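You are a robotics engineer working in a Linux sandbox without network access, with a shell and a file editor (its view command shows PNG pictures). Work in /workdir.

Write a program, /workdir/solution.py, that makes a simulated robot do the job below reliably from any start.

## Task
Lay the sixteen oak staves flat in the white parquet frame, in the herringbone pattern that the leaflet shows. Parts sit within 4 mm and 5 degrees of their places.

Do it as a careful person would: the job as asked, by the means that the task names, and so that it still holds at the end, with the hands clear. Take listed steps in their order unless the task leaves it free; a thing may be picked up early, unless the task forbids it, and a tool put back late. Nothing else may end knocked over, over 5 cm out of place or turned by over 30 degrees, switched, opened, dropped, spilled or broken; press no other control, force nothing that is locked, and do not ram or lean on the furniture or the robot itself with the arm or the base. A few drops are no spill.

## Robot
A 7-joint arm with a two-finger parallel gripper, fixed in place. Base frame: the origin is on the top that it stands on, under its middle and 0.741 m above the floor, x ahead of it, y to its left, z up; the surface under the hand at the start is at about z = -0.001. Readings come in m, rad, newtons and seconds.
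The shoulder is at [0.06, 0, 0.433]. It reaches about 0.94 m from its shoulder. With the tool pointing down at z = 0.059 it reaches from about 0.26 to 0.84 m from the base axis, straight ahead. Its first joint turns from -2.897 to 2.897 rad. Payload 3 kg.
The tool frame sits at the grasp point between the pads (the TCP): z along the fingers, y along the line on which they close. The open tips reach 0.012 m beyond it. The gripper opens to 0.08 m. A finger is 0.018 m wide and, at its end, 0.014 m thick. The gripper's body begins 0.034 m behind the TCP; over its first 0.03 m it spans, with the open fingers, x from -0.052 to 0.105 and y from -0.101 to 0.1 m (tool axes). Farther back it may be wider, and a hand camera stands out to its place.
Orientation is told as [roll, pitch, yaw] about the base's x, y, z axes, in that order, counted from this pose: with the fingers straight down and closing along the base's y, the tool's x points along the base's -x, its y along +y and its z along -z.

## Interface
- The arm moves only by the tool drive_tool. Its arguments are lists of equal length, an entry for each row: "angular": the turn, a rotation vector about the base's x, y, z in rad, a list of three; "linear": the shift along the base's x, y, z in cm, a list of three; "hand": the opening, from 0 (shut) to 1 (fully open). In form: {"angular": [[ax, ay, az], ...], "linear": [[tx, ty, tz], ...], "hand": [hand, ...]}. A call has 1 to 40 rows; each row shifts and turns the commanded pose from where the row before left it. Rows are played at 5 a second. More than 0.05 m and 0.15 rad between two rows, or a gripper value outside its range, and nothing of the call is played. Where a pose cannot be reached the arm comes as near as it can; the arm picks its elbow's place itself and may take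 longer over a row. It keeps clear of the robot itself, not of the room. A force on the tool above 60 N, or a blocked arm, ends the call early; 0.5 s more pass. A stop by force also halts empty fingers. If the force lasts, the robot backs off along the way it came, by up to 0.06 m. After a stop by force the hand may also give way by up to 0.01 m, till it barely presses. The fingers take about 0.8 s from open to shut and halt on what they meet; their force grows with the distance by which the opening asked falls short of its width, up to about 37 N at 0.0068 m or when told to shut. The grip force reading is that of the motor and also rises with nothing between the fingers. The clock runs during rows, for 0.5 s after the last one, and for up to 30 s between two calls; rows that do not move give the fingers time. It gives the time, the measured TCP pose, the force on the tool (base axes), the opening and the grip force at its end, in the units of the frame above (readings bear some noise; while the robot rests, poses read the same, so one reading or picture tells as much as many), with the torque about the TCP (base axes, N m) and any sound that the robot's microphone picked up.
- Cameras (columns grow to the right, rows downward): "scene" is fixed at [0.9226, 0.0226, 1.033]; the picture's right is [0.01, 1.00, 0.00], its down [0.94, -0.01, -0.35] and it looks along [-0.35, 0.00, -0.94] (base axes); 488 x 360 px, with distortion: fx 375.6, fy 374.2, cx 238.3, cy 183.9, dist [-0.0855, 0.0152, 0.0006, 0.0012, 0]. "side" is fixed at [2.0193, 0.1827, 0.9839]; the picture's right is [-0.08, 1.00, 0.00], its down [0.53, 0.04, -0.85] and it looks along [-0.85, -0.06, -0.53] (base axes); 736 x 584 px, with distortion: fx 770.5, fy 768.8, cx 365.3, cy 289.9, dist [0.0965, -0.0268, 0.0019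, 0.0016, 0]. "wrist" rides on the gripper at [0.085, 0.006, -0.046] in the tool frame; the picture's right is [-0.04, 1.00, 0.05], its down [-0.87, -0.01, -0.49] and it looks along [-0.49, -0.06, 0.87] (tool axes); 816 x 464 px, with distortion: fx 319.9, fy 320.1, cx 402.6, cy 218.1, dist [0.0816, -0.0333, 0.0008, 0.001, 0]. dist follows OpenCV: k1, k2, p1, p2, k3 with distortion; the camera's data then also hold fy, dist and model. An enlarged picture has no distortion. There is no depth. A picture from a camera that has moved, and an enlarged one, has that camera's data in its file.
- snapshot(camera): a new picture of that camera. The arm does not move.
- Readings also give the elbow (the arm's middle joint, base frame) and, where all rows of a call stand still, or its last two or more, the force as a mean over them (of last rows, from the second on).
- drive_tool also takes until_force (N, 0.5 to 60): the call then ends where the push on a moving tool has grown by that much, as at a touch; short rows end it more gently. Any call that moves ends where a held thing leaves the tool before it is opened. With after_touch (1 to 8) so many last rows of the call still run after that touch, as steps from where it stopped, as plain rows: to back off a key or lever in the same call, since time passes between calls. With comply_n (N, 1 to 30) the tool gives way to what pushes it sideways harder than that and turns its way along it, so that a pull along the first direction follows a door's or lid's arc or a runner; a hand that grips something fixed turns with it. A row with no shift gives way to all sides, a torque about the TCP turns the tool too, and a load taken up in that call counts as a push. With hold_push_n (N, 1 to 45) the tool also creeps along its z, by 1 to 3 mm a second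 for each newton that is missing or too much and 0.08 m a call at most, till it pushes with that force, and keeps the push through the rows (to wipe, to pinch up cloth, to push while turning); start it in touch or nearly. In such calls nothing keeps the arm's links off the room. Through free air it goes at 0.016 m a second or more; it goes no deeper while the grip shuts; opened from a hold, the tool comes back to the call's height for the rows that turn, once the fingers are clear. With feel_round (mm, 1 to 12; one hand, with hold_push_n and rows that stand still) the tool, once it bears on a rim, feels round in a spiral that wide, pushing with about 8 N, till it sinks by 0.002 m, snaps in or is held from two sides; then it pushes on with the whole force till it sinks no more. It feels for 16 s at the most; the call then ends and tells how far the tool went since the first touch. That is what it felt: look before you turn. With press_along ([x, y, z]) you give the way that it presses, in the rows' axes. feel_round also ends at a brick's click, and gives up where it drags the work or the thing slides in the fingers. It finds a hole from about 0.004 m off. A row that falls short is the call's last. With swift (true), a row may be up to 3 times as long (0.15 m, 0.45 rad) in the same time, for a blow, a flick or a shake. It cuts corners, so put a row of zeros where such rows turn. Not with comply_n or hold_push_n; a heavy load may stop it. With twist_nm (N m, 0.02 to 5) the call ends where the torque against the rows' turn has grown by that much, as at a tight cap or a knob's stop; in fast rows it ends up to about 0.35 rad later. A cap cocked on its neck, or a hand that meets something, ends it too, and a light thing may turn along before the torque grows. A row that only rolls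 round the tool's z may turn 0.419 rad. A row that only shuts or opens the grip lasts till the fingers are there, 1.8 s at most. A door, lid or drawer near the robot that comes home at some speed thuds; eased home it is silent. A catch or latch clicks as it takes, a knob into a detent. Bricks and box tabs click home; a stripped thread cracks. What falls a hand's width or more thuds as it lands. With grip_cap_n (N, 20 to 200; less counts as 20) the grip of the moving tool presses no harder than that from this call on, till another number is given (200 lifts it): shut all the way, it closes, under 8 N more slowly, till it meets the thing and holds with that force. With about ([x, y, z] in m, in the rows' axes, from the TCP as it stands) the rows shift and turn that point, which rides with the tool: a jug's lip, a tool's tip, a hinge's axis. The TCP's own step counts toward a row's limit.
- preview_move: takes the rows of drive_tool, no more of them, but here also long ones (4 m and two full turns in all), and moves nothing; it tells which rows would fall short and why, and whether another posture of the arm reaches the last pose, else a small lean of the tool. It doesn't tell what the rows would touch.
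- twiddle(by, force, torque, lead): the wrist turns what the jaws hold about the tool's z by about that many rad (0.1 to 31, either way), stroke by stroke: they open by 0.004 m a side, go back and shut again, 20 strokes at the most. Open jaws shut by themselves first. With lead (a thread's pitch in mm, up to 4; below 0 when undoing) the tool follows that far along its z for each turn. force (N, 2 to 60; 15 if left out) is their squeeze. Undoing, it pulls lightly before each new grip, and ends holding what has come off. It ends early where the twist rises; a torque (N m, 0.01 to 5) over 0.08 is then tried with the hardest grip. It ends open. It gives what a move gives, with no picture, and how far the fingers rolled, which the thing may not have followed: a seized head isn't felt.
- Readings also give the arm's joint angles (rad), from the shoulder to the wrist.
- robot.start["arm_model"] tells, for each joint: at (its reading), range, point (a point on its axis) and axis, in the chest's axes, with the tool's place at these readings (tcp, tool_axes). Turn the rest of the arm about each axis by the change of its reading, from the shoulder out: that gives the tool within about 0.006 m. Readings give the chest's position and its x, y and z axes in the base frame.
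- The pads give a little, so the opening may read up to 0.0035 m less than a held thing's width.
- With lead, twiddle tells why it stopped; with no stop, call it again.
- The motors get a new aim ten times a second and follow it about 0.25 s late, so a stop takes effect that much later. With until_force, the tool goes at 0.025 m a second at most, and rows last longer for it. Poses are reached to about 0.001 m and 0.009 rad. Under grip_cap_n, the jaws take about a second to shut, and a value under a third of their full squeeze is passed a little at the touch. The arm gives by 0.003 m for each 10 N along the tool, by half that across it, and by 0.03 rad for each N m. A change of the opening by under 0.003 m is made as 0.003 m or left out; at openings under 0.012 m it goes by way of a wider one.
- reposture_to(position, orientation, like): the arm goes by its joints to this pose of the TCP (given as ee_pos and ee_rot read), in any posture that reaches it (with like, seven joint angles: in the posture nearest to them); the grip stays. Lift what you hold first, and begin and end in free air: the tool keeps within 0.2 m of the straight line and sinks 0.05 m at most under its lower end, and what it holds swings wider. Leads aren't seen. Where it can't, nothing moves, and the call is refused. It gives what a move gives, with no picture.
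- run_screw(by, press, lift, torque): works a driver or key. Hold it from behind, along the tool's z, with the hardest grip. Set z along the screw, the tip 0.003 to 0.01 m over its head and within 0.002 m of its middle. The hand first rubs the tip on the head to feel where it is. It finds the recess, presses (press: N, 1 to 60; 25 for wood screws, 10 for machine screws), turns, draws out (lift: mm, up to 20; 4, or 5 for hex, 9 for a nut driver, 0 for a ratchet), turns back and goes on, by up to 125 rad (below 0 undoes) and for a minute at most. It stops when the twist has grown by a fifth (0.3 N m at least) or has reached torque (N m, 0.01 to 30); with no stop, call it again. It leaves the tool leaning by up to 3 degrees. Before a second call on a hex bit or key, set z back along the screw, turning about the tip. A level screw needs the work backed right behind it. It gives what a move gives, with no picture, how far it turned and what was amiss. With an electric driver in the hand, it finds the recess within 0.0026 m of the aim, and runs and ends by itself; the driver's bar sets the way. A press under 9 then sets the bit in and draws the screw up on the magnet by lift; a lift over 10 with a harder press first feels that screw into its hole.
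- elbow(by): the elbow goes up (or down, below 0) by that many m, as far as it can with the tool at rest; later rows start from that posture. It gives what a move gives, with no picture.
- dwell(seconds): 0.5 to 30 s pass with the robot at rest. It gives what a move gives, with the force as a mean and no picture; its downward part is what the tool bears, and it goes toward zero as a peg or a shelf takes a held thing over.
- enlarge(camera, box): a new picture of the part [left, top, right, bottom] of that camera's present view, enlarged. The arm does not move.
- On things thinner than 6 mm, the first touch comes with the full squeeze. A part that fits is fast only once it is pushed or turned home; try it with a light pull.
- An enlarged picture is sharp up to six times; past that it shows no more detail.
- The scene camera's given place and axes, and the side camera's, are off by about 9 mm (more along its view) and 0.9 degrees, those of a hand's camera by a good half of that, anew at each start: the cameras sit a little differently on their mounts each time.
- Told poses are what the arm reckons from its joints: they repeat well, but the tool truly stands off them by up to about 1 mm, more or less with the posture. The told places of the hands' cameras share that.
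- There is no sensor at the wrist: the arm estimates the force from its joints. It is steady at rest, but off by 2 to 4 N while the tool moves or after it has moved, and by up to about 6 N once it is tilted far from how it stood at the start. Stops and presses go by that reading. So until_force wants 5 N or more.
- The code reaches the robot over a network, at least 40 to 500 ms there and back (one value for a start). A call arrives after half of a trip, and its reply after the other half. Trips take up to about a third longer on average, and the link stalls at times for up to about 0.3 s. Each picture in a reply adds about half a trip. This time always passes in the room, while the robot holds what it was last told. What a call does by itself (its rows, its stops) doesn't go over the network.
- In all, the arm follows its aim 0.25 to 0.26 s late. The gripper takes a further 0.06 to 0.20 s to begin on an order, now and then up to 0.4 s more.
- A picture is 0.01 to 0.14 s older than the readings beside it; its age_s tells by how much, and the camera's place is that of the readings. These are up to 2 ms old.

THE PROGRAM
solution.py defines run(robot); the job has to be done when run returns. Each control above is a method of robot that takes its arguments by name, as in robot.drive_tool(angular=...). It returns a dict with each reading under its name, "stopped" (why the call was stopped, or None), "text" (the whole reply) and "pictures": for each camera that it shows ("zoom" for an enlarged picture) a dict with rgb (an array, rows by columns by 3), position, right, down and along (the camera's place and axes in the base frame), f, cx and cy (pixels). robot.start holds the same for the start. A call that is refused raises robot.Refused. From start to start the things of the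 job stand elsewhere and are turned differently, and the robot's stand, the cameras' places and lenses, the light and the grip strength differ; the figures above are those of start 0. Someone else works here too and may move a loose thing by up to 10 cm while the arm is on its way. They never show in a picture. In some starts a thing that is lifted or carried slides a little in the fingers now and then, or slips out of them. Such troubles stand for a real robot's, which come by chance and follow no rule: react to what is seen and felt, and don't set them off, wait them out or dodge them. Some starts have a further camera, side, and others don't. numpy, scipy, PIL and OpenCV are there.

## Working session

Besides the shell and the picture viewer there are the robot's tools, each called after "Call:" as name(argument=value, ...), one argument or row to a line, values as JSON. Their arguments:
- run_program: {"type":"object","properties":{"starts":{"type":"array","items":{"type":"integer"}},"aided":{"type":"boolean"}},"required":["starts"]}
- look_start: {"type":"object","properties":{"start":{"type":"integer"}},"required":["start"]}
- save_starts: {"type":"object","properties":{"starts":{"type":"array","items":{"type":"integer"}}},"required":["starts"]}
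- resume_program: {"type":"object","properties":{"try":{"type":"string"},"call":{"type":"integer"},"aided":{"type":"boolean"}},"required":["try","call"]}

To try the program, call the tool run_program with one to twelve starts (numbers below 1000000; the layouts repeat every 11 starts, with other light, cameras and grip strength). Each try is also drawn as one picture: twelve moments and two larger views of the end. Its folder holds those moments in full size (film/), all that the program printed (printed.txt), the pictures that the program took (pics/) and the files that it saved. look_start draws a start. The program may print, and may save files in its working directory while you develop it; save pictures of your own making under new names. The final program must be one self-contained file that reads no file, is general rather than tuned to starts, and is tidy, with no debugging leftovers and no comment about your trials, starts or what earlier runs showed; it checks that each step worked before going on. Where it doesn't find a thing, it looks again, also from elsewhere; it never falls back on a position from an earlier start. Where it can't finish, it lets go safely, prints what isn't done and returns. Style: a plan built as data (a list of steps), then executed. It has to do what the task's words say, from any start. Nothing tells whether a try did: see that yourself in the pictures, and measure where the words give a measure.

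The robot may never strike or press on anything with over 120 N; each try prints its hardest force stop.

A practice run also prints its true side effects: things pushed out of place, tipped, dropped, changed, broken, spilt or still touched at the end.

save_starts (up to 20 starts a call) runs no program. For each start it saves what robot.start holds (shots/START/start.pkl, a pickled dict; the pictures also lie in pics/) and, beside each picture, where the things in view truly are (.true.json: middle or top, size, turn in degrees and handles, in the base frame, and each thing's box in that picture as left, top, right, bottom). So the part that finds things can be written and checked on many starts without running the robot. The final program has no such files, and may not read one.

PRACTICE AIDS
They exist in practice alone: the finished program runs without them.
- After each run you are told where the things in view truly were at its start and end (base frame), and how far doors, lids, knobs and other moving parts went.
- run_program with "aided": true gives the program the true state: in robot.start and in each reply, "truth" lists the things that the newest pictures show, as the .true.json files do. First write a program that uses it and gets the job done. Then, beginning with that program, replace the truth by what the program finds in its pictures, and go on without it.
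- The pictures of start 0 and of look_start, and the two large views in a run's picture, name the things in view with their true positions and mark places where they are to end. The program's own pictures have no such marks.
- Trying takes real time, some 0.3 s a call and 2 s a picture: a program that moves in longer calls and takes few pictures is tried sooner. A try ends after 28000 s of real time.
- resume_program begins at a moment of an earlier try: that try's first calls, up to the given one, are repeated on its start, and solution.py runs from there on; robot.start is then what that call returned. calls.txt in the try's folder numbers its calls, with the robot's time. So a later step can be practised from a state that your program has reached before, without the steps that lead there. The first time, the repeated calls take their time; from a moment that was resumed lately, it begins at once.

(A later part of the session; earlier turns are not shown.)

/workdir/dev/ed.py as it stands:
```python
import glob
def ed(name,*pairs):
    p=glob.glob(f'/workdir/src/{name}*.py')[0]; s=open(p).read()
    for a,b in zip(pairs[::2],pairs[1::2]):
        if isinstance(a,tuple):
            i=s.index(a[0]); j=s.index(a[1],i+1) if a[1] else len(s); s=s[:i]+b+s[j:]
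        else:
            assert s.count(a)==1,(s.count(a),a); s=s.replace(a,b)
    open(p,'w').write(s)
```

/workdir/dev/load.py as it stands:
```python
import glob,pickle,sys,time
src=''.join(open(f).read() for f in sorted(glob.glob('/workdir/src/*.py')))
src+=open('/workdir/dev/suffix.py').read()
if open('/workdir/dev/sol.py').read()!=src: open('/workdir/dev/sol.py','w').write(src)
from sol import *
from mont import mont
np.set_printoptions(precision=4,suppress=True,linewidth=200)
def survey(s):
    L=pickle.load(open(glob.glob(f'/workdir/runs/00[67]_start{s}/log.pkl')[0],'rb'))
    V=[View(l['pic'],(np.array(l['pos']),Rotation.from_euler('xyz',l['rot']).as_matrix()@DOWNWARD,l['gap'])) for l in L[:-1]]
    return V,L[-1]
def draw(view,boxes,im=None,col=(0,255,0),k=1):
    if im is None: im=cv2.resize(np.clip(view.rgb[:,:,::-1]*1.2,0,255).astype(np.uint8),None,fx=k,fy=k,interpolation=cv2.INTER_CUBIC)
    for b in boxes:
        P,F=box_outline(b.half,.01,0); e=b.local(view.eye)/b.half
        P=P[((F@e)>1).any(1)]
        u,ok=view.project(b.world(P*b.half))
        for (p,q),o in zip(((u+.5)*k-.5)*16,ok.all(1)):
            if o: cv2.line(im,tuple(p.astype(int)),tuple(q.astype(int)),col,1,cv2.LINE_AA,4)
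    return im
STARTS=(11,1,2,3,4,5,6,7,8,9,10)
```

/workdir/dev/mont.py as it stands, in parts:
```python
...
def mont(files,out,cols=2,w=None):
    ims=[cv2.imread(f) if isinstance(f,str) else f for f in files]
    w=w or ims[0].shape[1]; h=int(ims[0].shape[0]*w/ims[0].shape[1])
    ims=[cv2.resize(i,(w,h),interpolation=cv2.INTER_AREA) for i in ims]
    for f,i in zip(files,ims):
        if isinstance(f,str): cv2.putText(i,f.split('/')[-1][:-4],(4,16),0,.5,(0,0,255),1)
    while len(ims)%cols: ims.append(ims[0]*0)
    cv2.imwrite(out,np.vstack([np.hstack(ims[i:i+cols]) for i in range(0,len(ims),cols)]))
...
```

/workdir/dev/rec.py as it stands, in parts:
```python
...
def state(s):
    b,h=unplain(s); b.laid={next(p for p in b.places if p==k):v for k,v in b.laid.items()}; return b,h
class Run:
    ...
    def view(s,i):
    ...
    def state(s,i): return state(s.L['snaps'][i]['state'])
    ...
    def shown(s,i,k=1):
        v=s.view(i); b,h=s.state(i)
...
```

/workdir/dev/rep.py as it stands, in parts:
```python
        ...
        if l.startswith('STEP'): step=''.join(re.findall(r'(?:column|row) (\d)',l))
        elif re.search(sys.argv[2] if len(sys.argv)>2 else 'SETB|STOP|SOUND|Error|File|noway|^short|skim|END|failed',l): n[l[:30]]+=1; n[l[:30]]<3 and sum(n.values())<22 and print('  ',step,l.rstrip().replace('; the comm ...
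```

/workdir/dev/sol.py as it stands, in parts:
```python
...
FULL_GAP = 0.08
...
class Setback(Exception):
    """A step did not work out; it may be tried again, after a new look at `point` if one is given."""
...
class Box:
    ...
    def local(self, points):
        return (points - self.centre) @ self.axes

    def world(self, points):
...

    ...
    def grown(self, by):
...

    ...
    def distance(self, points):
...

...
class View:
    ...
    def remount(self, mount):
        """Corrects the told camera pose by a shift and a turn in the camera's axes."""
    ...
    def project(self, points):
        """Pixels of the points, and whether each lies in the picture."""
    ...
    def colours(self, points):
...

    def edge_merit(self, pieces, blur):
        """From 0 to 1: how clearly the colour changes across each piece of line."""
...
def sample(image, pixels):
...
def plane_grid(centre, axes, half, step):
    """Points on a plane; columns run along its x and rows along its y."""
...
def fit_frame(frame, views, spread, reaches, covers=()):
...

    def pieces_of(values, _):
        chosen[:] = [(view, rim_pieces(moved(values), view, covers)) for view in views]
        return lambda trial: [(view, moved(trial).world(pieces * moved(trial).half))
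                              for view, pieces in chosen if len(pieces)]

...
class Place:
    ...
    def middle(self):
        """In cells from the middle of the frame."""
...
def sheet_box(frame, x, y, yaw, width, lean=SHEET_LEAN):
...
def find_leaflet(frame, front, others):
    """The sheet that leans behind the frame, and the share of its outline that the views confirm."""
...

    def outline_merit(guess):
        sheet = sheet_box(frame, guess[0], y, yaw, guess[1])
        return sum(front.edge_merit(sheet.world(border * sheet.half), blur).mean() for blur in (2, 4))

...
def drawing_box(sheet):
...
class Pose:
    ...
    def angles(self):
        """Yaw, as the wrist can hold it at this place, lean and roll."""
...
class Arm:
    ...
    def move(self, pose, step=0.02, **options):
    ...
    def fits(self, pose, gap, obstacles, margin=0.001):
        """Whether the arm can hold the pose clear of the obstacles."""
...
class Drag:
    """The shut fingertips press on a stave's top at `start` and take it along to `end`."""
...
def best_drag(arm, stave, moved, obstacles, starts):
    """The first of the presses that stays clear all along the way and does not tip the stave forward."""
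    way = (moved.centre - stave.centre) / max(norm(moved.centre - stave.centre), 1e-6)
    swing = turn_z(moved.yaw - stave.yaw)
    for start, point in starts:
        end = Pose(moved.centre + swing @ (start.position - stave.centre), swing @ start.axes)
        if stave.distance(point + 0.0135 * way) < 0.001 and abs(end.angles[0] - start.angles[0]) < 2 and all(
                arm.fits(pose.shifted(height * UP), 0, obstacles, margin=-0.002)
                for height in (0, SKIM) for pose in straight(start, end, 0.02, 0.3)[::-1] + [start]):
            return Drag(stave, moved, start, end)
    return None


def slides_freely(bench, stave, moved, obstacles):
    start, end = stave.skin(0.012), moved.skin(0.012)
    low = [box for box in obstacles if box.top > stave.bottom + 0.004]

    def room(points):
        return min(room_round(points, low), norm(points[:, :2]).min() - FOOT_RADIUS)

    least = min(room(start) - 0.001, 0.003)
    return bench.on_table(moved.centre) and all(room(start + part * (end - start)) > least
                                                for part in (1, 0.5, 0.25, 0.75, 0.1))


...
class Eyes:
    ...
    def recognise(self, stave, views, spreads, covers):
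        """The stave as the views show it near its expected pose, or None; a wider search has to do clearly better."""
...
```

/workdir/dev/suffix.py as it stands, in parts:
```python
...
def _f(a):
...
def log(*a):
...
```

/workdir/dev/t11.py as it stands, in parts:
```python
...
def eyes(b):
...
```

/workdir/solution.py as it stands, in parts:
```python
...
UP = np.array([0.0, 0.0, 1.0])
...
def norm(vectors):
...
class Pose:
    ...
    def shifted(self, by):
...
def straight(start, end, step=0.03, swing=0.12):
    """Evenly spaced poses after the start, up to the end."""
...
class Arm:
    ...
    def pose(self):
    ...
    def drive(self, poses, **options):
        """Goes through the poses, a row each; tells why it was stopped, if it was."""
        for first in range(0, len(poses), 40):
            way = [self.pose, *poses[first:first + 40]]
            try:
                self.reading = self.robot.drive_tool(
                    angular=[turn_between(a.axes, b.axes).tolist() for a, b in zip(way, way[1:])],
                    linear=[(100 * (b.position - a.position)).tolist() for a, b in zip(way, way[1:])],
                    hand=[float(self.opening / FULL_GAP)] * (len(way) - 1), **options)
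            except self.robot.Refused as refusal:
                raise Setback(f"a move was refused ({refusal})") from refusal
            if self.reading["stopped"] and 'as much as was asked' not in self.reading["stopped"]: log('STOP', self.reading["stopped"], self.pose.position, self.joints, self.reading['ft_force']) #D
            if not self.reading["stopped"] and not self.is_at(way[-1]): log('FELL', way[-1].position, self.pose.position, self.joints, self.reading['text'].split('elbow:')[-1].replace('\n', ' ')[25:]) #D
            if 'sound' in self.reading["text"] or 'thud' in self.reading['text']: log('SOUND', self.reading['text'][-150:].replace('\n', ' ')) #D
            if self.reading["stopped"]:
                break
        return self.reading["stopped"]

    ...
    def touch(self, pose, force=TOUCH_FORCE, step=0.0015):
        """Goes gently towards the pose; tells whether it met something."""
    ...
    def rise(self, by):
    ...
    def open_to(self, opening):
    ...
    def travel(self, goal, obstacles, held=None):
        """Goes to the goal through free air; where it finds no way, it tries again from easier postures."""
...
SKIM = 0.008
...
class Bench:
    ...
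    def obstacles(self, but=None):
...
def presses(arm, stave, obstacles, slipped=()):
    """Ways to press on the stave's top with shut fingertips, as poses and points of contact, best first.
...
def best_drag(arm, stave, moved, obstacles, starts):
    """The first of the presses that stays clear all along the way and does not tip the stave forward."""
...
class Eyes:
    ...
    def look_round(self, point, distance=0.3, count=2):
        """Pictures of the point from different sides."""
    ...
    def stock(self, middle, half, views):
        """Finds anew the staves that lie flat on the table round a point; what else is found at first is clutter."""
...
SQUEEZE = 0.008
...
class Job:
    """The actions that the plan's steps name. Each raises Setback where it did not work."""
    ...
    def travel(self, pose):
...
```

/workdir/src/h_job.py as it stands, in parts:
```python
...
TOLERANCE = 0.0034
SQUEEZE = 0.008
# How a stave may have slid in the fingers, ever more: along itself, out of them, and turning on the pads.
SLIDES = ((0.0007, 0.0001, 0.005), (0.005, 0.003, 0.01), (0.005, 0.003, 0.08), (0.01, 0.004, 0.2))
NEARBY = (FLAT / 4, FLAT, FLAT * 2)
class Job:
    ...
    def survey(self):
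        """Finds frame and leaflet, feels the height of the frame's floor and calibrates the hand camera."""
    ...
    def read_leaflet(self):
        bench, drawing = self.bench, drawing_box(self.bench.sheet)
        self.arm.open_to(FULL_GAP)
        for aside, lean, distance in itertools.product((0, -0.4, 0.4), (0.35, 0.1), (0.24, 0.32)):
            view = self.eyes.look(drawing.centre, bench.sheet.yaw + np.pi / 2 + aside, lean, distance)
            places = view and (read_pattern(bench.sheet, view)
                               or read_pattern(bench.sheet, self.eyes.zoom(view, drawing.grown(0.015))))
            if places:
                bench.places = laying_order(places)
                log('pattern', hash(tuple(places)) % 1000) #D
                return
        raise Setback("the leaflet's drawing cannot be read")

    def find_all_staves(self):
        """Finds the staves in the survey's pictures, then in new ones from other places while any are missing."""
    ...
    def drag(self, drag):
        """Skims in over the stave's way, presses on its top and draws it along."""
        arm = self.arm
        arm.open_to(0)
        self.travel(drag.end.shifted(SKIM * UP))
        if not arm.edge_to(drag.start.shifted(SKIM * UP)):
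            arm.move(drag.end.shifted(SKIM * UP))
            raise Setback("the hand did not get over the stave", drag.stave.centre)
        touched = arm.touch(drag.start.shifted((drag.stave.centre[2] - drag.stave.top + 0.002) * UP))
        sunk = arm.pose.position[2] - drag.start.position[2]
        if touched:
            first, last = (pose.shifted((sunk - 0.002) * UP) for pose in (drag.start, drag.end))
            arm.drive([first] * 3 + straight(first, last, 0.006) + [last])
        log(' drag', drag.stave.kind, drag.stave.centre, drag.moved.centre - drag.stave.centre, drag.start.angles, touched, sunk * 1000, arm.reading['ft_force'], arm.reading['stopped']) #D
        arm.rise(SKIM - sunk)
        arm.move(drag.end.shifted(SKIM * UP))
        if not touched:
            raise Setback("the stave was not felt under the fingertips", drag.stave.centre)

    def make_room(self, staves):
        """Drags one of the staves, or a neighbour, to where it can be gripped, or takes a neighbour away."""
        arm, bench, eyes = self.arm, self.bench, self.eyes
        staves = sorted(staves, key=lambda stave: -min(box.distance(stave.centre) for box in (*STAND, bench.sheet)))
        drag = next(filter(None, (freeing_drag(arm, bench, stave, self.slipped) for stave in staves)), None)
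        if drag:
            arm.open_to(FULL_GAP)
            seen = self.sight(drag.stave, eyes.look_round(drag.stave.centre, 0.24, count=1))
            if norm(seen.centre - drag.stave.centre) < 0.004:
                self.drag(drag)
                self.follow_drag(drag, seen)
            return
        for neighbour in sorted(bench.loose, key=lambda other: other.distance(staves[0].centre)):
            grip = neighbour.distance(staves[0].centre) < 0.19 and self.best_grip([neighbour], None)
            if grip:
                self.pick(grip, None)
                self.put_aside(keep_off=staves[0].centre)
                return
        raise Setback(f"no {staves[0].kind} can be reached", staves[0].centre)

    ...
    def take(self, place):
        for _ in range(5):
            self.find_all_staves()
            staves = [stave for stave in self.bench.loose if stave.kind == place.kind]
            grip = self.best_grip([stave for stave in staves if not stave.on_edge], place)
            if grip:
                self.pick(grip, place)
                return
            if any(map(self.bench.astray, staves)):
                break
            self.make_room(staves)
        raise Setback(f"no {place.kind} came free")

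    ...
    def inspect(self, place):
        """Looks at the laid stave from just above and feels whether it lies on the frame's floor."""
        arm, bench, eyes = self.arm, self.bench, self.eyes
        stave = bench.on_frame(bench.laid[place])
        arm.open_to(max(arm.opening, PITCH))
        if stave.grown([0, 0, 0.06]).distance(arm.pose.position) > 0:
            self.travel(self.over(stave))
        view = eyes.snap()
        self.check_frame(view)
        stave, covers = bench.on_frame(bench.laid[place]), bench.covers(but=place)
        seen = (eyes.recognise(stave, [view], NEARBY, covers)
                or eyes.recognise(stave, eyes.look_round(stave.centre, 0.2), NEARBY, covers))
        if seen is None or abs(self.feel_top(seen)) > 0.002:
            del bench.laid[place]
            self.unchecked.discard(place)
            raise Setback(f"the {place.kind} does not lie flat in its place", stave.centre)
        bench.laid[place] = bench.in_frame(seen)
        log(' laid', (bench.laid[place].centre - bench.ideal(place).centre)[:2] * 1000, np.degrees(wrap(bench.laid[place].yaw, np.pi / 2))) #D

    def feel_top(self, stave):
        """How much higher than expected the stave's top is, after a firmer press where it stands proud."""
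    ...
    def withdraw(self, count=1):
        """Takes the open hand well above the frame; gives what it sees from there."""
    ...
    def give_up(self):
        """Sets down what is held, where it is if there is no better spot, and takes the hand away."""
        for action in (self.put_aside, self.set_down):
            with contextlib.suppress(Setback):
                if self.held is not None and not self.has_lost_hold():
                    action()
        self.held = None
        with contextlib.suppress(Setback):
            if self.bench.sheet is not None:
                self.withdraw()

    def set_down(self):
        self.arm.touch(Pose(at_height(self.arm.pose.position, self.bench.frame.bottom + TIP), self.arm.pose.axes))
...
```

```bash
cd /workdir/dev && cat > t17.py <<'E'
from rec import *
r=Run('015_start15'); b,_=r.state(12); ims=[]
for i in (8,11,12):
    v=r.view(i); im=draw(v,[b.sheet,drawing_box(b.sheet).grown(1e-4)]); ims.append(im)
d=drawing_box(b.sheet); g=plane_grid(d.centre,d.axes,d.half*1.3,2*d.half[0]/144)
ims.append(np.hstack([np.clip(r.view(i).colours(g)[::-1,:,::-1],0,255).astype(np.uint8) for i in (11,12)]))
mont(ims,'/workdir/view/m.png',2,640)
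E
python3 t17.py; sed -n '/column 4, row 1/,$p' ../runs/015_start21/out.txt | grep -v '  pic\|grain\| see\| frame' | sed 's/; the commanded pose is now the measured one//; s/(the readings are from after the stop)//; s/the force on the tool passed its limit//' | cut -c1-190 | head -44
```

```text
STEP lay the square dark stave at column 4, row 1 1.18e+03 164
 drag square dark stave [0.191 0.028 0.008] [0.123 -0.021 0.000] [2.8 0.6 -0.0] True 0.29 [-0.1 1.8 1.6] None
 SLIPPED [0.559 0.027]
STOP stopped in row 6:  at 60 N  [0.206 0.042 0.036] [-0.1 0.7 0.0 2.6 0.4 0.8 -0.3] [0.600 0.300 -0.300]
 drag square dark stave [0.195 0.033 0.008] [0.122 -0.029 0.000] [0.0 -1.0 0.3] True -0.0567 [0.600 0.300 -0.300] stopped in row 6:  at 60 N 
 SLIPPED [1.0 0.3]
STOP stopped in row 9:  at 85 N  [0.223 0.036 0.039] [0.0 0.6 0.0 2.8 1.4 0.5 1.1] [0.5 1.1 1.9]
 drag square dark stave [0.197 0.033 0.008] [0.121 -0.030 -0.000] [-2.5 0.0 -0.6] True -0.222 [0.5 1.1 1.9] stopped in row 9:  at 85 N 
 drag square dark stave [0.212 0.028 0.008] [0.097 0.026 -0.000] [2.5 0.6 0.2] True 0.0326 [-1.3 0.8 0.0] None
 drag square dark stave [0.225 0.037 0.008] [0.088 -0.048 0.000] [-0.460 -0.450 0.085] True 0.186 [-0.800 0.100 -0.300] None
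 SLIPPED [0.450 0.085]
SETBACK no square dark stave came free 1.44e+03 101 None
 drag square dark stave [0.233 0.030 0.008] [0.080 0.001 0.000] [1.0 -0.0 0.5] True 0.0621 [-1.8 -0.7 2.1] None
STOP stopped in row 5:  at 60 N  [0.247 0.031 0.033] [-0.6 0.8 0.6 2.9 0.7 -0.2 0.0] [0.1 0.2 1.2]
 drag square dark stave [0.249 0.031 0.008] [0.065 0.001 0.000] [-0.827 -0.351 0.000] True 0.369 [0.1 0.2 1.2] stopped in row 5:  at 60 N 
 SLIPPED [0.351 0.000]
STOP stopped in row 8:  at 60 N  [0.258 0.039 0.035] [-0.5 0.7 0.3 2.9 0.0 -0.1 -1.0] [-1.1 -0.8 1.2]
 drag square dark stave [0.248 0.031 0.008] [0.065 0.001 0.000] [0.777 0.007 0.375] True -0.0628 [-1.1 -0.8 1.2] stopped in row 8:  at 60 N 
 SLIPPED [0.007 0.375]
STOP stopped in row 6:  at 63 N  [0.266 0.043 0.035] [-0.8 1.0 0.8 2.8 1.1 -0.4 -0.5] [0.400 -0.200 0.300]
 drag square dark stave [0.255 0.033 0.008] [0.063 -0.016 -0.000] [-0.704 -0.318 0.128] True 0.219 [0.400 -0.200 0.300] stopped in row 6:  at 63 N 
 SLIPPED [0.318 0.128]
 drag square dark stave [0.250 0.026 0.008] [0.065 -0.005 -0.000] [0.044 -0.552 -0.002] True 0.196 [0.9 0.2 0.8] None
SETBACK no square dark stave came free 1.64e+03 111 None
 drag square dark stave [0.268 0.026 0.008] [0.047 -0.016 -0.000] [3.1 0.1 -0.0] True 0.651 [0.0 1.7 5.8] None
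 drag square dark stave [0.287 0.015 0.008] [0.030 -0.018 0.000] [-0.484 -0.032 0.002] True 0.34 [-2.9 2.3 10.9] None
 drag square dark stave [0.290 0.009 0.008] [0.023 -0.026 0.000] [-0.117 -0.015 -0.002] True 0.335 [-2.6 1.3 7.8] None
 drag square dark stave [0.297 -0.002 0.008] [0.013 -0.015 -0.000] [-0.007 -0.000 0.000] True 0.234 [-3.5 2.8 9.9] None
 drag square dark stave [0.302 -0.010 0.008] [0.005 -0.019 -0.000] [-0.040 -0.000 0.000] True 0.234 [-3.7 4.5 10.5] None
SETBACK no square dark stave came free 1.8e+03 121 None
  route 247 39
 grip square dark stave [0.304 -0.018 0.008] 0.0625 -0.75 [0.325 -0.039 -0.267]
 insert [-1.8 77.2 -0.7 2.1] h 8.28 8.43 err [-0.171 0.152] [-0.151 0.124 -0.268] [-1.9 0.6 2.6]
 home [0.863 -0.206] [2.2 2.6 -0.1]
 proud -0.235
 laid [-1.2 1.3] 0.33
STEP lay the short dark stave at column 5, row 1 1.85e+03 376
 grip short dark stave [0.666 0.327 0.008] 0.0625 -0.75 [-0.603 -0.853 -0.066]
 insert [-0.6 38.9 -0.7 1.5] h 8.07 8.05 err [0.826 -0.627] [-0.238 0.024 -0.338] [-1.1 -1.4 1.8]
 home [0.379 0.084] [-1.6 -0.4 -0.5]
 proud -0.0347
 laid [-0.656 0.479] 0.398
STEP lay the long dark stave at column 6, row 1 1.89e+03 377
 drag long dark stave [0.816 0.290 0.008] [-0.064 0.013 -0.000] [-0.077 0.259 0.233] True -0.582 [1.5 -1.2 3.2] None
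```

View /workdir/view/m.png

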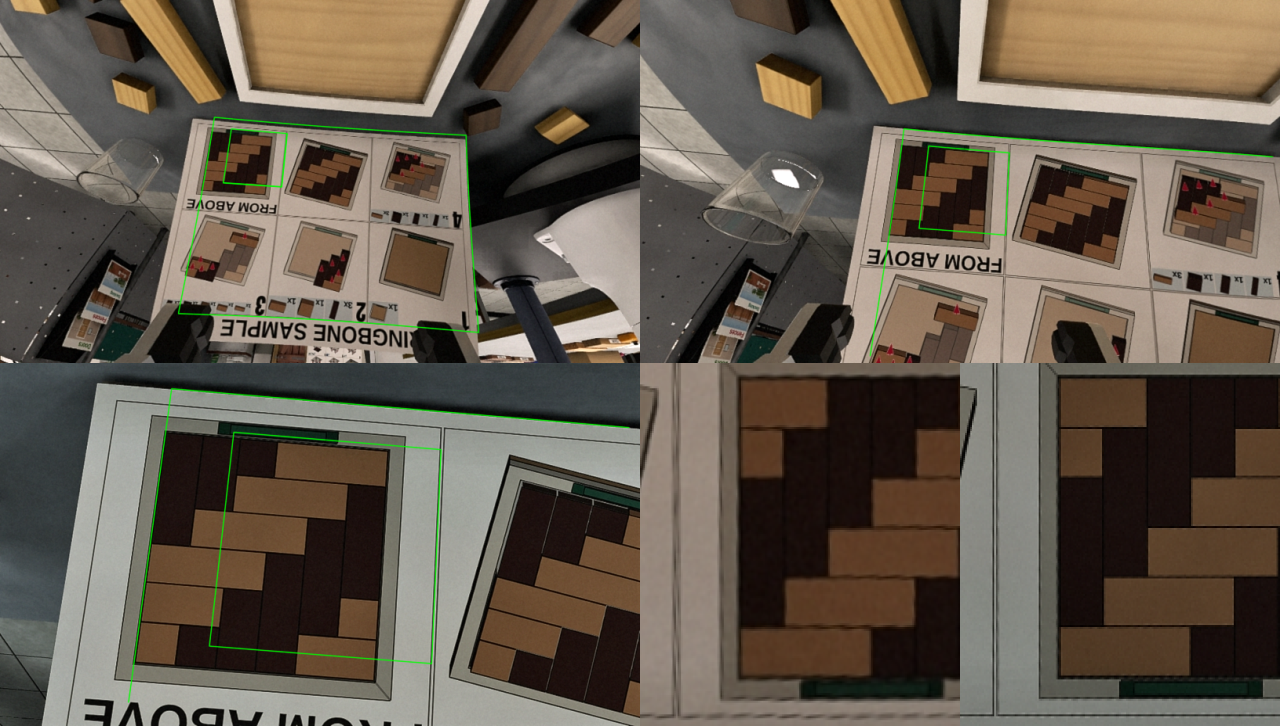

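```bash
cd /workdir/dev && sed -n '/column 4, row 1/,$p' ../runs/015_start21/out.txt | grep  '  pic\| drag' | cut -c1-12 | tr -d '\n' | cut -c1-420; cat > t17.py <<'E'
from rec import *
r=Run('015_start21'); ims=[]
for i in map(int,sys.argv[1:]):
    ims.append(r.shown(i))
mont(ims,'/workdir/view/m.png',2,700)
E
python3 t17.py 93 96 104 108
```

```text
  pic 91 drag square  pic 92  pic 93 drag square  pic 94  pic 95 drag square  pic 96  pic 97 drag square  pic 98  pic 99 drag square  pic 100  pic 101 drag square  pic 102  pic 103 drag square  pic 104  pic 105 drag square  pic 106  pic 107 drag square  pic 108  pic 109 drag square  pic 110  pic 111 drag square  pic 112  pic 113 drag square  pic 114  pic 115 drag square  pic 116  pic 117 drag square  pic 118  pic 119
```

View /workdir/view/m.png

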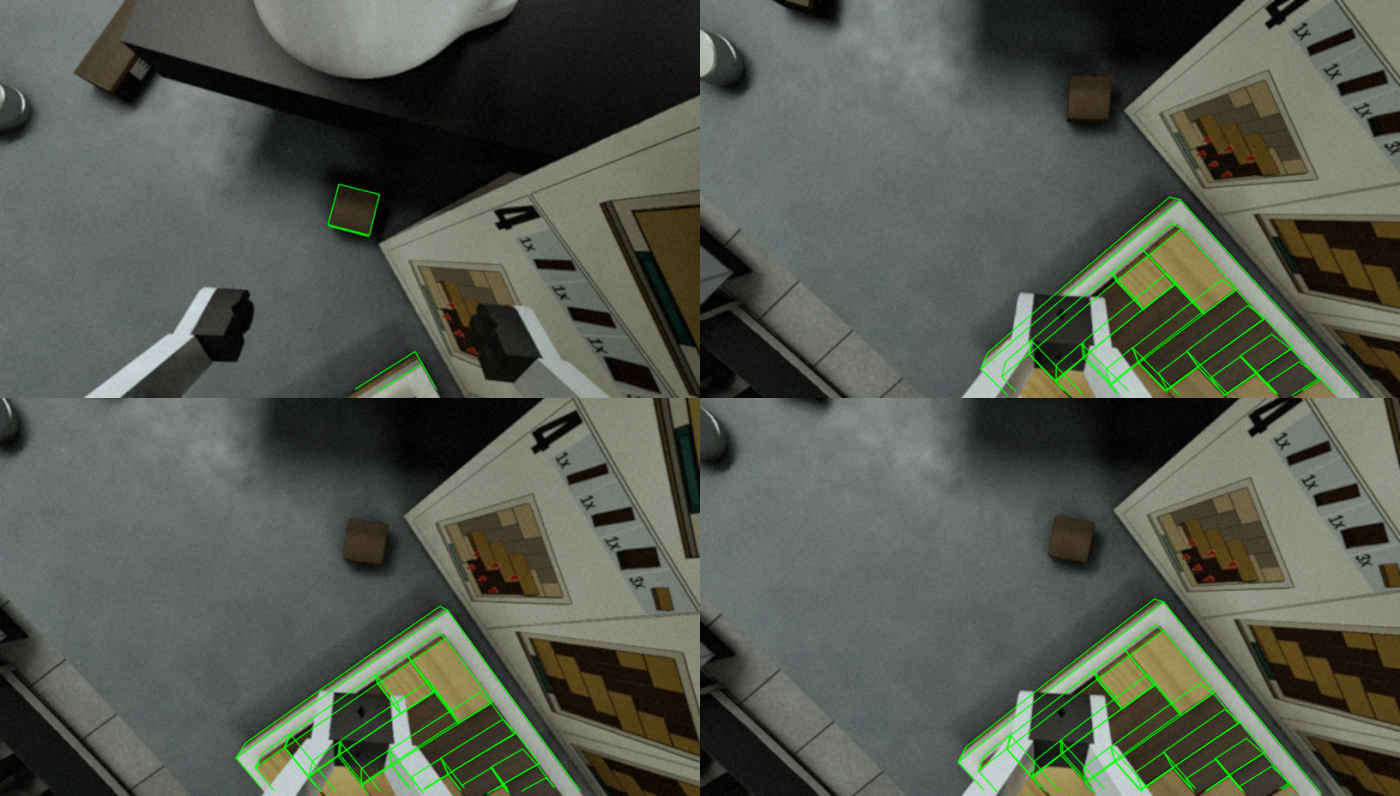

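```bash
cd /workdir/dev && cat > resume.py <<'E'
"""resume.py RUN PIC BODYFILE: builds a solution.py that goes on from picture PIC of RUN; prints the call number"""
import sys,glob,pickle
run,pic,body=sys.argv[1],int(sys.argv[2]),sys.argv[3]
d=f'/workdir/runs/{run}'; L=pickle.load(open(d+'/log.pkl','rb')); s=L['snaps'][pic]
calls=[l.split()[0] for l in open(d+'/calls.txt') if 'snapshot' in l or 'enlarge' in l]
src=''.join(open(f).read() for f in sorted(glob.glob('/workdir/src/*.py')))
blob=pickle.dumps(dict(state=s['state'],mount=s['mount'],start={k:L['start'][k] for k in ('arm_model','chest position')}))
src+=f'''
def unplain(x):
    if isinstance(x,list): return [unplain(i) for i in x]
    if isinstance(x,tuple):
        if x[0]=='dict': return {{unplain(k):unplain(v) for k,v in x[1]}}
        return globals()[x[0]](**{{k:unplain(v) for k,v in x[1]}})
    return x
def resumed(robot):
    B=pickle.loads({blob!r})
    for k,v in B['start'].items(): robot.start.setdefault(k,v)
    job=Job(robot); b,job.held=unplain(B['state']); b.laid={{next(p for p in b.places if p==k):v for k,v in b.laid.items()}}
    job.bench=job.eyes.bench=b; job.eyes.mount=B['mount']
    if job.held is not None: job.arm.opening=2*job.held.half[1]-SQUEEZE
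    return job
'''+open(body).read()+open('suffix.py').read()
open('/workdir/solution.py','w').write(src); print('call',calls[pic])
E
cat > x1.py <<'E'
def run(robot):
    job=resumed(robot); arm,b,eyes=job.arm,job.bench,job.eyes
    st=min(b.loose,key=lambda s:norm(s.centre-[.249,.031,0]))
    def drag(d,depth,step,**o):
        arm.open_to(0); job.travel(d.start.shifted(SKIM*UP))
        arm.touch(d.start.shifted(-.009*UP)); sunk=arm.pose.position[2]-d.start.position[2]; f0=arm.reading['ft_force']
        first,last=(p.shifted((sunk-depth)*UP) for p in (d.start,d.end))
        arm.drive([first]*3); f1=arm.reading['ft_force']
        s=arm.drive(straight(first,last,step)+[last],**o); f2=arm.reading['ft_force']; arm.rise(.03)
        return s and s[:70],f0,f1,f2
    for way,depth,step,o in (((0,-.05),.002,.006,{}),((.04,0),.002,.002,{}),((-.04,0),.002,.006,{}),((.04,0),.0005,.002,{}),((-.04,0),.002,.002,{}),((.04,0),.002,.003,dict(hold_push_n=7,press_along=[0,0,-1])),((-.03,0),.004,.003,{}),((.04,0),.002,.002,dict(until_force=20)),((.03,0),.005,.002,{})):
        moved=replace(st,centre=st.centre+[*way,0]); ob=b.obstacles(but=st)
        d=best_drag(arm,st,moved,ob,presses(arm,st,ob))
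        if not d: print('nodrag'); continue
        r=drag(d,depth,step,**o); old=st; b.loose.remove(st); mid=(st.centre+moved.centre)/2
        eyes.stock(mid,(.16,.16),eyes.look_round(mid,.26,1)); st=min(b.loose,key=lambda s:norm(s.centre-mid))
        print(way,depth,step,list(o),_f(old.centre[:2]),_f(d.start.angles),'->',_f((st.centre-old.centre)[:2]),*r)
        if norm(st.centre-mid)>.06: break
E
python3 resume.py 015_start21 103 x1.py; grep -B16 'came free' ../runs/015_start12/out.txt | grep 'drag\|SLIP' | cut -c1-170
```

```text
call 646
 drag square dark stave [0.276 0.062 0.009] [0.010 -0.003 0.000] [0.839 -0.019 0.012] True 0.681 [0.0 1.3 5.3] None
 drag square dark stave [0.170 -0.052 0.009] [0.056 -0.022 0.000] [-0.5 -1.0 -0.3] True -0.46 [-2.6 -1.3 10.6] None
 drag square dark stave [0.226 -0.074 0.009] [0.074 -0.030 -0.000] [0.501 -0.416 0.000] True 0.165 [-2.9 -0.5 7.6] None
```

Call:
resume_program(
  try="015_start21",
  call=646,
  aided=true,
)

```text
start 21: the program ran to its end; ended at 1669 s after 50 calls; force stops 4, the hardest at 92 N; side effects: none; picture: runs/016_start21/film.png
truly, at the start (base frame, m): parquet frame middle [0.494, 0.127, 0.009], turned 45.0 degrees; short pale stave middle [0.256, -0.115, 0.008], turned 115.0 degrees; square pale stave middle [0.615, 0.44, 0.008], turned 141.0 degrees; long dark stave middle [0.723, 0.158, 0.008], turned 148.0 degrees; long dark stave middle [0.765, 0.22, 0.008], turned 131.0 degrees; long dark stave middle [0.817, 0.291, 0.008], turned 138.0 degrees; short dark stave middle [0.666, 0.327, 0.008], turned 139.0 degrees; square dark stave middle [0.552, 0.412, 0.008], turned 159.0 degrees; square pale stave middle [0.21, -0.033, 0.008], turned 120.0 degrees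; short pale stave middle [0.729, 0.391, 0.008], turned 144.0 degrees; long pale stave middle [0.427, -0.089, 0.008], turned 132.0 degrees; long pale stave middle [0.359, -0.158, 0.008], turned 140.0 degrees; long pale stave middle [0.309, -0.254, 0.008], turned 134.0 degrees; long pale stave middle [0.342, 0.009, 0.008], turned 135.0 degrees; square dark stave middle [0.192, 0.028, 0.008], turned 111.0 degrees; short dark stave middle [0.301, -0.054, 0.008], turned 145.0 degrees
truly, at the end (base frame, m): parquet frame middle [0.487, 0.123, 0.009], turned 46.0 degrees; short pale stave middle [0.498, 0.218, 0.02], turned 46.0 degrees; square pale stave middle [0.379, 0.093, 0.02], turned -134.0 degrees; long dark stave middle [0.431, 0.148, 0.02], turned 136.0 degrees; long dark stave middle [0.434, 0.041, 0.02], turned 136.0 degrees; long dark stave middle [0.817, 0.291, 0.008], turned 138.0 degrees; short dark stave middle [0.666, 0.327, 0.008], turned 139.0 degrees; square dark stave middle [0.457, 0.23, 0.02], turned 136.0 degrees; square pale stave middle [0.484, 0.258, 0.02], turned -134.0 degrees; short pale stave middle [0.364, 0.134, 0.02], turned 46.0 degrees; long pale stave middle [0.512, 0.123, 0.02], turned 47.0 degrees; long pale stave middle [0.514, 0.07, 0.02], turned -133.0 degrees; long pale stave middle [0.512, 0.178, 0.02], turned 46.0 degrees; long pale stave middle [0.516, 0.015, 0.02], turned -134.0 degrees; square dark stave middle [0.363, 0.016, 0.008], turned 92.0 degrees; short dark stave middle [0.444, 0.189, 0.02], turned 136.0 degrees
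(0, -0.05) 0.002 0.006 [] [0.249 0.031] [-0.573 -0.360 0.011] -> [-0.001 -0.017] stopped in row 7: the force on the tool passed its limit at 60 N (the  [-1.3, -1.0, 0.3] [0.5, 0.3, 7.7] [1.2, -0.1, 0.3]
(0.04, 0) 0.002 0.002 [] [0.248 0.014] [-0.753 -0.258 -0.012] -> [0.035 0.001] None [-0.6, -0.4, 1.2] [1.6, -0.1, 7.0] [-9.3, -1.9, 15.4]
nodrag
(0.04, 0) 0.0005 0.002 [] [0.282 0.015] [0.113 -0.034 0.000] -> [0.034 0.000] None [-0.4, -1.7, 1.6] [-2.7, -1.8, 5.0] [-0.7, 1.4, 4.0]
nodrag
(0.04, 0) 0.002 0.003 ['hold_push_n', 'press_along'] [0.317 0.015] [0.059 -0.000 0.000] -> [0.009 0.001] None [-0.2, -0.3, 3.1] [0.1, -0.7, 8.7] [-0.3, 0.7, 2.1]
nodrag
(0.04, 0) 0.002 0.002 ['until_force'] [0.326 0.016] [0.059 -0.000 0.000] -> [0.014 0.000] stopped in row 10: the force on the tool changed by as much as was ask [0.0, -0.4, 2.0] [0.2, 0.0, 6.2] [0.0, -0.3, 0.6]
(0.03, 0) 0.005 0.002 [] [0.340 0.016] [0.058 -0.000 0.000] -> [0.022 -0.000] stopped in row 16: the force on the tool passed its limit at 92 N (the [0.6, -0.1, 0.2] [-1.9, -0.3, 16.4] [-0.6, 0.4, 1.2]
```

```bash
cd /workdir; sed -n '/column 5, row 6/,/column 6, row 6/p' runs/015_start12/out.txt | grep 'drag\|SLIP\|grip\|SETB' | cut -c1-150; echo; sed -n '/column 4, row 1/,/column 5, row 1/p' runs/015_start5/out.txt | grep -v 'pic\|grain\| frame' | cut -c1-170; echo; grep -B5 -A12 'finger met' runs/015_start19/out.txt | grep -v pic | cut -c1-150
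```

```text
 drag square dark stave [0.171 0.137 0.009] [0.048 -0.045 0.000] [-0.1 -0.9 0.5] True -0.447 [-3.2 1.3 10.2] None
 drag square dark stave [0.220 0.094 0.009] [0.066 -0.037 0.000] [2.7 0.4 -0.0] True 0.514 [-2.9 -0.2 8.4] None
 drag square dark stave [0.276 0.062 0.009] [0.010 -0.003 0.000] [0.839 -0.019 0.012] True 0.681 [0.0 1.3 5.3] None
 drag square dark stave [0.170 -0.052 0.009] [0.056 -0.022 0.000] [-0.5 -1.0 -0.3] True -0.46 [-2.6 -1.3 10.6] None
 drag square dark stave [0.226 -0.074 0.009] [0.074 -0.030 -0.000] [0.501 -0.416 0.000] True 0.165 [-2.9 -0.5 7.6] None
SETBACK no square dark stave came free 637 48 None
 grip square dark stave [0.300 -0.102 0.009] 0.0625 -0.814 [-0.2 1.2 0.3]

STEP lay the square dark stave at column 4, row 1 824 137
 see square dark stave [0.6 1.2 -0.0] [-0.0 -0.0 -1.0] 1 1
 drag square dark stave [0.056 -0.146 0.004] [-0.021 -0.123 -0.000] [-1.1 -0.9 0.3] True -0.572 [-0.2 5.1 10.6] None
  route 372 23
 see square dark stave [-1.0 -0.4 -0.0] [-0.000 0.000 -0.537] 1 1
 grip square dark stave [0.036 -0.266 0.004] 0.0625 -1.2 [-0.442 -0.101 -0.409]
 see square dark stave [-0.3 1.0 0.1] [0.085 0.192 0.255] 1 0.999
 insert [-1.1 83.2 -0.8 0.4] h 9.7 8.56 err [0.607 0.156] [0.303 0.153 0.047] [-0.5 0.3 1.1]
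 home [0.109 0.188] [-0.103 -0.097 -0.400]
 see square dark stave [-0.6 -2.3 0.0] [0.000 -0.000 -0.882] 0.333 1
 see square dark stave [10.0 -2.7 0.0] [-0.0 -0.0 1.8] 0.55 1
 see square dark stave [10.0 -2.7 0.0] [-0.0 0.0 1.8] 0.55 1
 see square dark stave [0.6 -2.4 0.0] [0.0 0.0 1.9] 0.514 1
 see square dark stave [3.5 -3.6 -0.0] [0.0 -0.0 4.3] 0.567 1
 see square dark stave [4.5 -3.3 -0.0] [0.000 -0.000 0.788] 0.533 1
SETBACK the square dark stave does not lie flat in its place 908 70 None
 stray square dark stave [0.438 -0.305 0.022] 1.59 0.15 False 0.861
 see square dark stave [0.2 0.4 1.0] [0.0 1.5 0.6] 1 1
 drag square dark stave [0.438 -0.305 0.022] [0.004 0.020 0.003] [-0.680 -0.000 0.000] True -9.59 [-1.4 -3.1 6.6] None
 stray square dark stave [0.439 -0.303 0.015] 0.0702 0.119 False 0.856
 see long pale stave [0.233 0.122 0.000] [-0.000 0.000 0.120] 1 1
 proud -0.0731
 laid [-0.396 -0.542] 0.159
 see long pale stave [1.9 1.8 0.0] [-0.000 0.000 0.646] 1 1
 proud -0.273
 laid [-0.1 1.4] 1.27
 see square dark stave [-0.119 0.543 0.000] [0.000 0.000 0.599] 0.944 1
 proud -0.0732
 laid [-0.0 2.6] 0.599
 drag square dark stave [0.437 -0.303 0.016] [-0.001 -0.003 -0.000] [-0.677 -0.000 0.000] True -0.0732 [2.2 3.5 5.9] None
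 see square dark stave [1.8 -0.8 0.0] [-0.0 -0.0 -0.9] 0.875 1
 see square dark stave [1.7 -0.6 0.0] [-0.000 -0.000 0.452] 1 1
 proud -0.0733
 laid [-0.5 1.7] 0.452
STEP lay the short dark stave at column 5, row 1 1.02e+03 163

 see long pale stave [0.396 -0.047 -0.000] [0.000 -0.000 -0.071] 1 1
 drag long pale stave [0.738 -0.418 0.005] [-0.023 0.044 0.000] [-0.594 0.223 0.004] True -0.176 [-0.1 -2.7 2.1] None
 see long pale stave [0.5 -1.2 0.0] [-0.000 -0.000 -0.081] 1 1
SETBACK a finger met something beside the stave 734 59 None
 frame [0.0 1.0 -0.1] -0.302 0/0 15/16
 see long pale stave [-0.656 0.768 -0.000] [-0.000 -0.000 -0.009] 1 1
 grip long pale stave [0.590 -0.436 0.005] 0.0625 -0.983 [-0.1 0.4 -1.2]
 see long pale stave [-0.584 0.198 0.100] [-0.156 -0.391 0.075] 1 1
 frame [-0.000 -0.223 0.003] -0.0281 0/0 4/4
 insert [-1.5 42.3 -42.4 0.7] h 8.85 9.44 err [0.471 0.152] [0.074 0.006 0.075] [-1.0 0.1 0.7]
 home [-0.238 -0.517] [0.4 -0.9 -2.0]
```

```bash
cd /workdir/dev && grep -c 'def stroke' ../src/h_job.py; cat > e1.py <<'E'
from ed import ed
ed('h_',('        touched = arm.touch(drag.start.shifted((drag.stave.centre[2]','    def make_room'),
'''        way = [drag.start, *straight(drag.start, drag.end, 0.002, 0.03)]
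        felt = all(self.stroke(drag.stave, way[first:first + STROKE_ROWS + 1])
                   for first in range(0, len(way) - 1, STROKE_ROWS))
        log(' drag', drag.stave.kind, drag.stave.centre, drag.moved.centre - drag.stave.centre, drag.start.angles, felt) #D
        arm.move(drag.end.shifted(SKIM * UP))
        return felt

    def stroke(self, stave, way):
        """Feels for the stave's top and takes it slowly along the way, under a light press that cannot jam it."""
        arm = self.arm
        arm.move(way[0].shifted(SKIM * UP), 0.006)
        touched = arm.touch(way[0].shifted((stave.centre[2] - stave.top + 0.002) * UP))
        sunk = arm.pose.position[2] - way[0].position[2]
        if touched:
            arm.drive([pose.shifted((sunk - 0.0007 * stave.cells) * UP) for pose in (way[0], *way, way[-1])],
                      until_force=18)
        log('  stroke', touched, sunk * 1000, arm.reading['ft_force'], (arm.reading['stopped'] or '')[:18]) #D
        arm.rise(SKIM - sunk)
        return touched

''',
'SQUEEZE = 0.008\n','SQUEEZE = 0.008\nSTROKE_ROWS = 18\n',
'''        for _ in range(5):
            self.find_all_staves()
            staves =''','''        for _ in range(7):
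            self.find_all_staves()
            staves =''',
('        seen = (eyes.recognise(stave, [view], NEARBY, covers)','            del bench.laid[place]'),
'''        seen = eyes.recognise(stave, [view], NEARBY, covers)
        flat = abs(self.feel_top(seen or stave)) < 0.002
        if flat and seen is None:
            arm.open_to(FULL_GAP)
            seen = eyes.recognise(stave, eyes.look_round(stave.centre, 0.2), NEARBY, covers)
        if not flat or seen is None:
''',
('        bench, drawing = self.bench, drawing_box(self.bench.sheet)','        self.arm.open_to(FULL_GAP)\n        for aside'),
'''        """Reads the pattern off the drawing; where that fails, the next try finds the leaflet anew."""
        if self.bench.sheet is None:
            self.survey()
        bench, drawing = self.bench, drawing_box(self.bench.sheet)
''',
'''        raise Setback("the leaflet's drawing cannot be read")''','''        self.withdraw()
        bench.sheet = None
        raise Setback("the leaflet's drawing cannot be read")''')
ed('h_','''        felt = all(self.stroke(drag.stave, way[first:first + STROKE_ROWS + 1])
                   for first in range(0, len(way) - 1, STROKE_ROWS))
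''','''        for first in range(0, len(way) - 1, STROKE_ROWS):
            if not self.stroke(drag.stave, way[first:first + STROKE_ROWS + 1]):
                break
''','drag.start.angles, felt) #D','drag.start.angles) #D','        return felt\n','',
'''presses on its top and draws it along."""''','''presses on its top and draws it along as far as it is felt there."""''')
ed('f_',('    for start, point in starts:\n        end = Pose','def slides_freely'),'''    for (pose, point), back in itertools.product(starts, (0.007, 0)):
        start, point = pose.shifted(-back * way), point - back * way
        end = Pose(moved.centre + swing @ (start.position - stave.centre), swing @ start.axes)
        steady = stave.distance(point + np.outer([-0.004, 0.0135], way)).max() < 0.001
        if steady and abs(end.angles[0] - start.angles[0]) < 2 and all(
                arm.fits(pose.shifted(height * UP), 0, obstacles, margin=-0.002)
                for height in (0, SKIM) for pose in [start, *straight(start, end, 0.02, 0.3)[::-1]]):
            return Drag(stave, moved, start, end)
    return None


''')
ed('c_',('    def outline_merit','    def pieces_of'),'''    middle = sheet_box(frame, 0, y, yaw, 0.3)
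    logs = np.log(front.colours(plane_grid(middle.centre, middle.axes, middle.half, 0.004)) + 10).reshape(-1, 3)
    paper = np.median(logs[logs[:, 2] > np.median(logs[:, 2])], axis=0)
    apart = np.log(front.rgb + 10) - paper
    papery = np.exp(-(apart.mean(axis=2) / 0.4) ** 2 - (apart.std(axis=2) / 0.06) ** 2).astype(np.float32)

    def outline_merit(guess):
        """A clear edge all round, with blank paper just within it and none beyond."""
        sheet = sheet_box(frame, guess[0], y, yaw, guess[1])
        rings = sheet.world(border.mean(axis=1) * (sheet.half + np.outer([-0.004, 0.006, 0.014], [1, 1, 0]))[:, None])
        margin = sample(papery, front.project(rings)[0]).mean(axis=1) @ [2, -1, -1]
        return margin + sum(front.edge_merit(sheet.world(border * sheet.half), blur).mean() for blur in (2, 4))

    x, width = max(itertools.product(np.arange(-0.14, 0.14, 0.003), np.arange(0.37, 0.47, 0.004)), key=outline_merit)

''')
E
python3 e1.py; cat > t16.py <<'E'
from rec import *
ims=[]
for d in sorted(sum((glob.glob(f'/workdir/runs/{p}_start*') for p in sys.argv[1:]),[])):
    r=Run(d.split('/')[-1]); L=open(d+'/out.txt').read().split('\n'); c=[l for l in L if l.startswith('calibrate')][1]; n=int(c.split()[1]); old=[l for l in L if l.startswith('leaflet')]
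    V=[r.view(i) for i in range(n)]; b,_=r.state(n); m=r.L['snaps'][n]['mount']
    if b.frame is None: b,_=r.state(30)
    for v in V: v.remount(m)
    s,a=find_leaflet(b.frame,V[n-3],V[:n-3]); print(d[-11:],b.frame.local(s.centre),round(2*s.half[0],3),round(a,2),old[0][7:])
    ims.append(np.clip(V[n-3].colours(plane_grid(s.centre,s.axes,s.half*1.1,s.half[0]/120))[::-1,:,::-1],0,255).astype(np.uint8).copy()); h,w=ims[-1].shape[:2]
    cv2.rectangle(ims[-1],(12,8),(w-13,h-9),(0,255,0),1)
mont(ims,'/workdir/view/m.png',5,240)
E
python3 t16.py 014 015
```

```text
0
/014_start0 [0.0027 0.2492 0.1298] 0.443 0.98  [0.009 0.250 0.133] 0.948
/014_start2 [0.0713 0.3165 0.118 ] 0.408 0.93  [0.071 0.316 0.118] 0.934
/014_start5 [0.0262 0.2436 0.1123] 0.395 0.85  [0.026 0.244 0.112] 0.851
/014_start6 [0.0403 0.2325 0.1153] 0.398 0.94  [0.035 0.234 0.119] 0.896
/014_start7 [0.0731 0.2573 0.1171] 0.402 0.88  [0.089 0.247 0.122] 0.164
/014_start9 [0.094  0.2468 0.1198] 0.414 0.92  [0.094 0.247 0.120] 0.924
/015_start0 [0.0028 0.2493 0.1298] 0.443 0.98  [0.003 0.249 0.130] 0.983
015_start12 [0.0708 0.2505 0.1196] 0.413 0.91  [0.071 0.250 0.120] 0.914
015_start14 [0.0403 0.3088 0.1135] 0.394 0.87  [0.040 0.309 0.114] 0.876
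015_start15 [0.0055 0.2635 0.129 ] 0.443 0.94  [-0.011 0.257 0.119] 0.845
015_start19 [-0.0474  0.2377  0.1173] 0.413 0.81  [-0.047 0.238 0.117] 0.813
015_start21 [-0.0371  0.2243  0.117 ] 0.406 0.86  [-0.037 0.224 0.117] 0.864
/015_start5 [0.0266 0.2429 0.1123] 0.394 0.84  [0.027 0.243 0.112] 0.837
```

View /workdir/view/m.png

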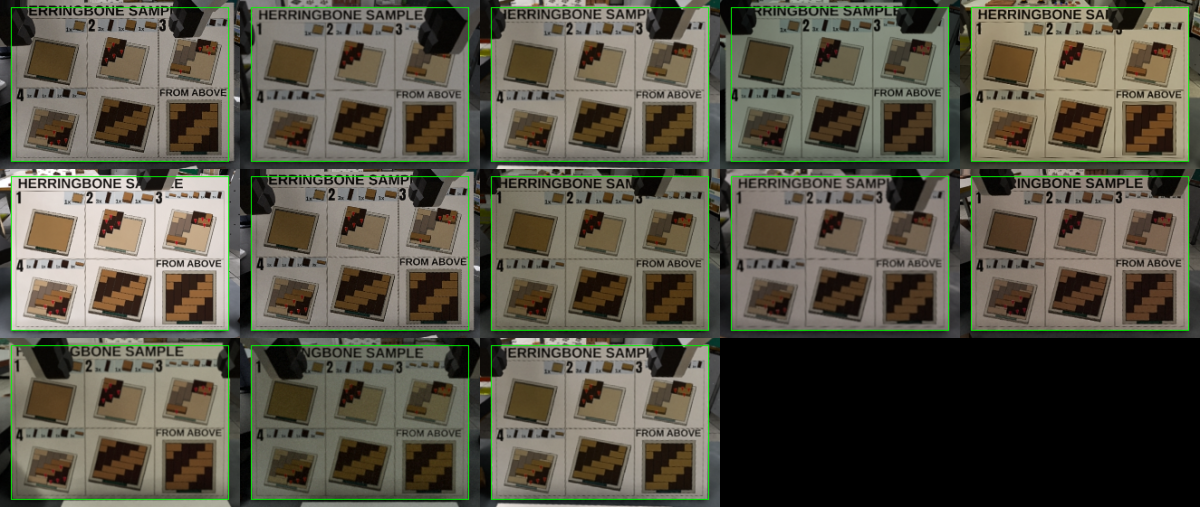

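```bash
cd /workdir/dev && cat > t18.py <<'E'
from rec import *
ims=[]
for name in ('014_start2','014_start9','015_start12','015_start14','015_start19'):
    r=Run(name); b,_=r.state(14); s=b.sheet; m=r.L['snaps'][14]['mount']; w=2*s.half[0]
    n=int([l for l in open(r.dir+'/out.txt') if l.startswith('calibrate')][1].split()[1]); v=r.view(n-3); v.remount(m)
    g=plane_grid(s.world([0,-s.half[1]+.72*w,0]),s.axes,(.55*w,.06*w),w/800)
    im=np.clip(v.colours(g)[::-1,:,::-1]*1.3,0,255).astype(np.uint8).copy()
    for a,c in ((.72,(0,255,0)),(.75,(0,0,255))): im[int(round(len(im)//2-(a-.72)*800)),::3]=c
    ims.append(im)
mont(ims,'/workdir/view/m.png',1,880)
E
python3 t18.py
```

```text
(no output)
```

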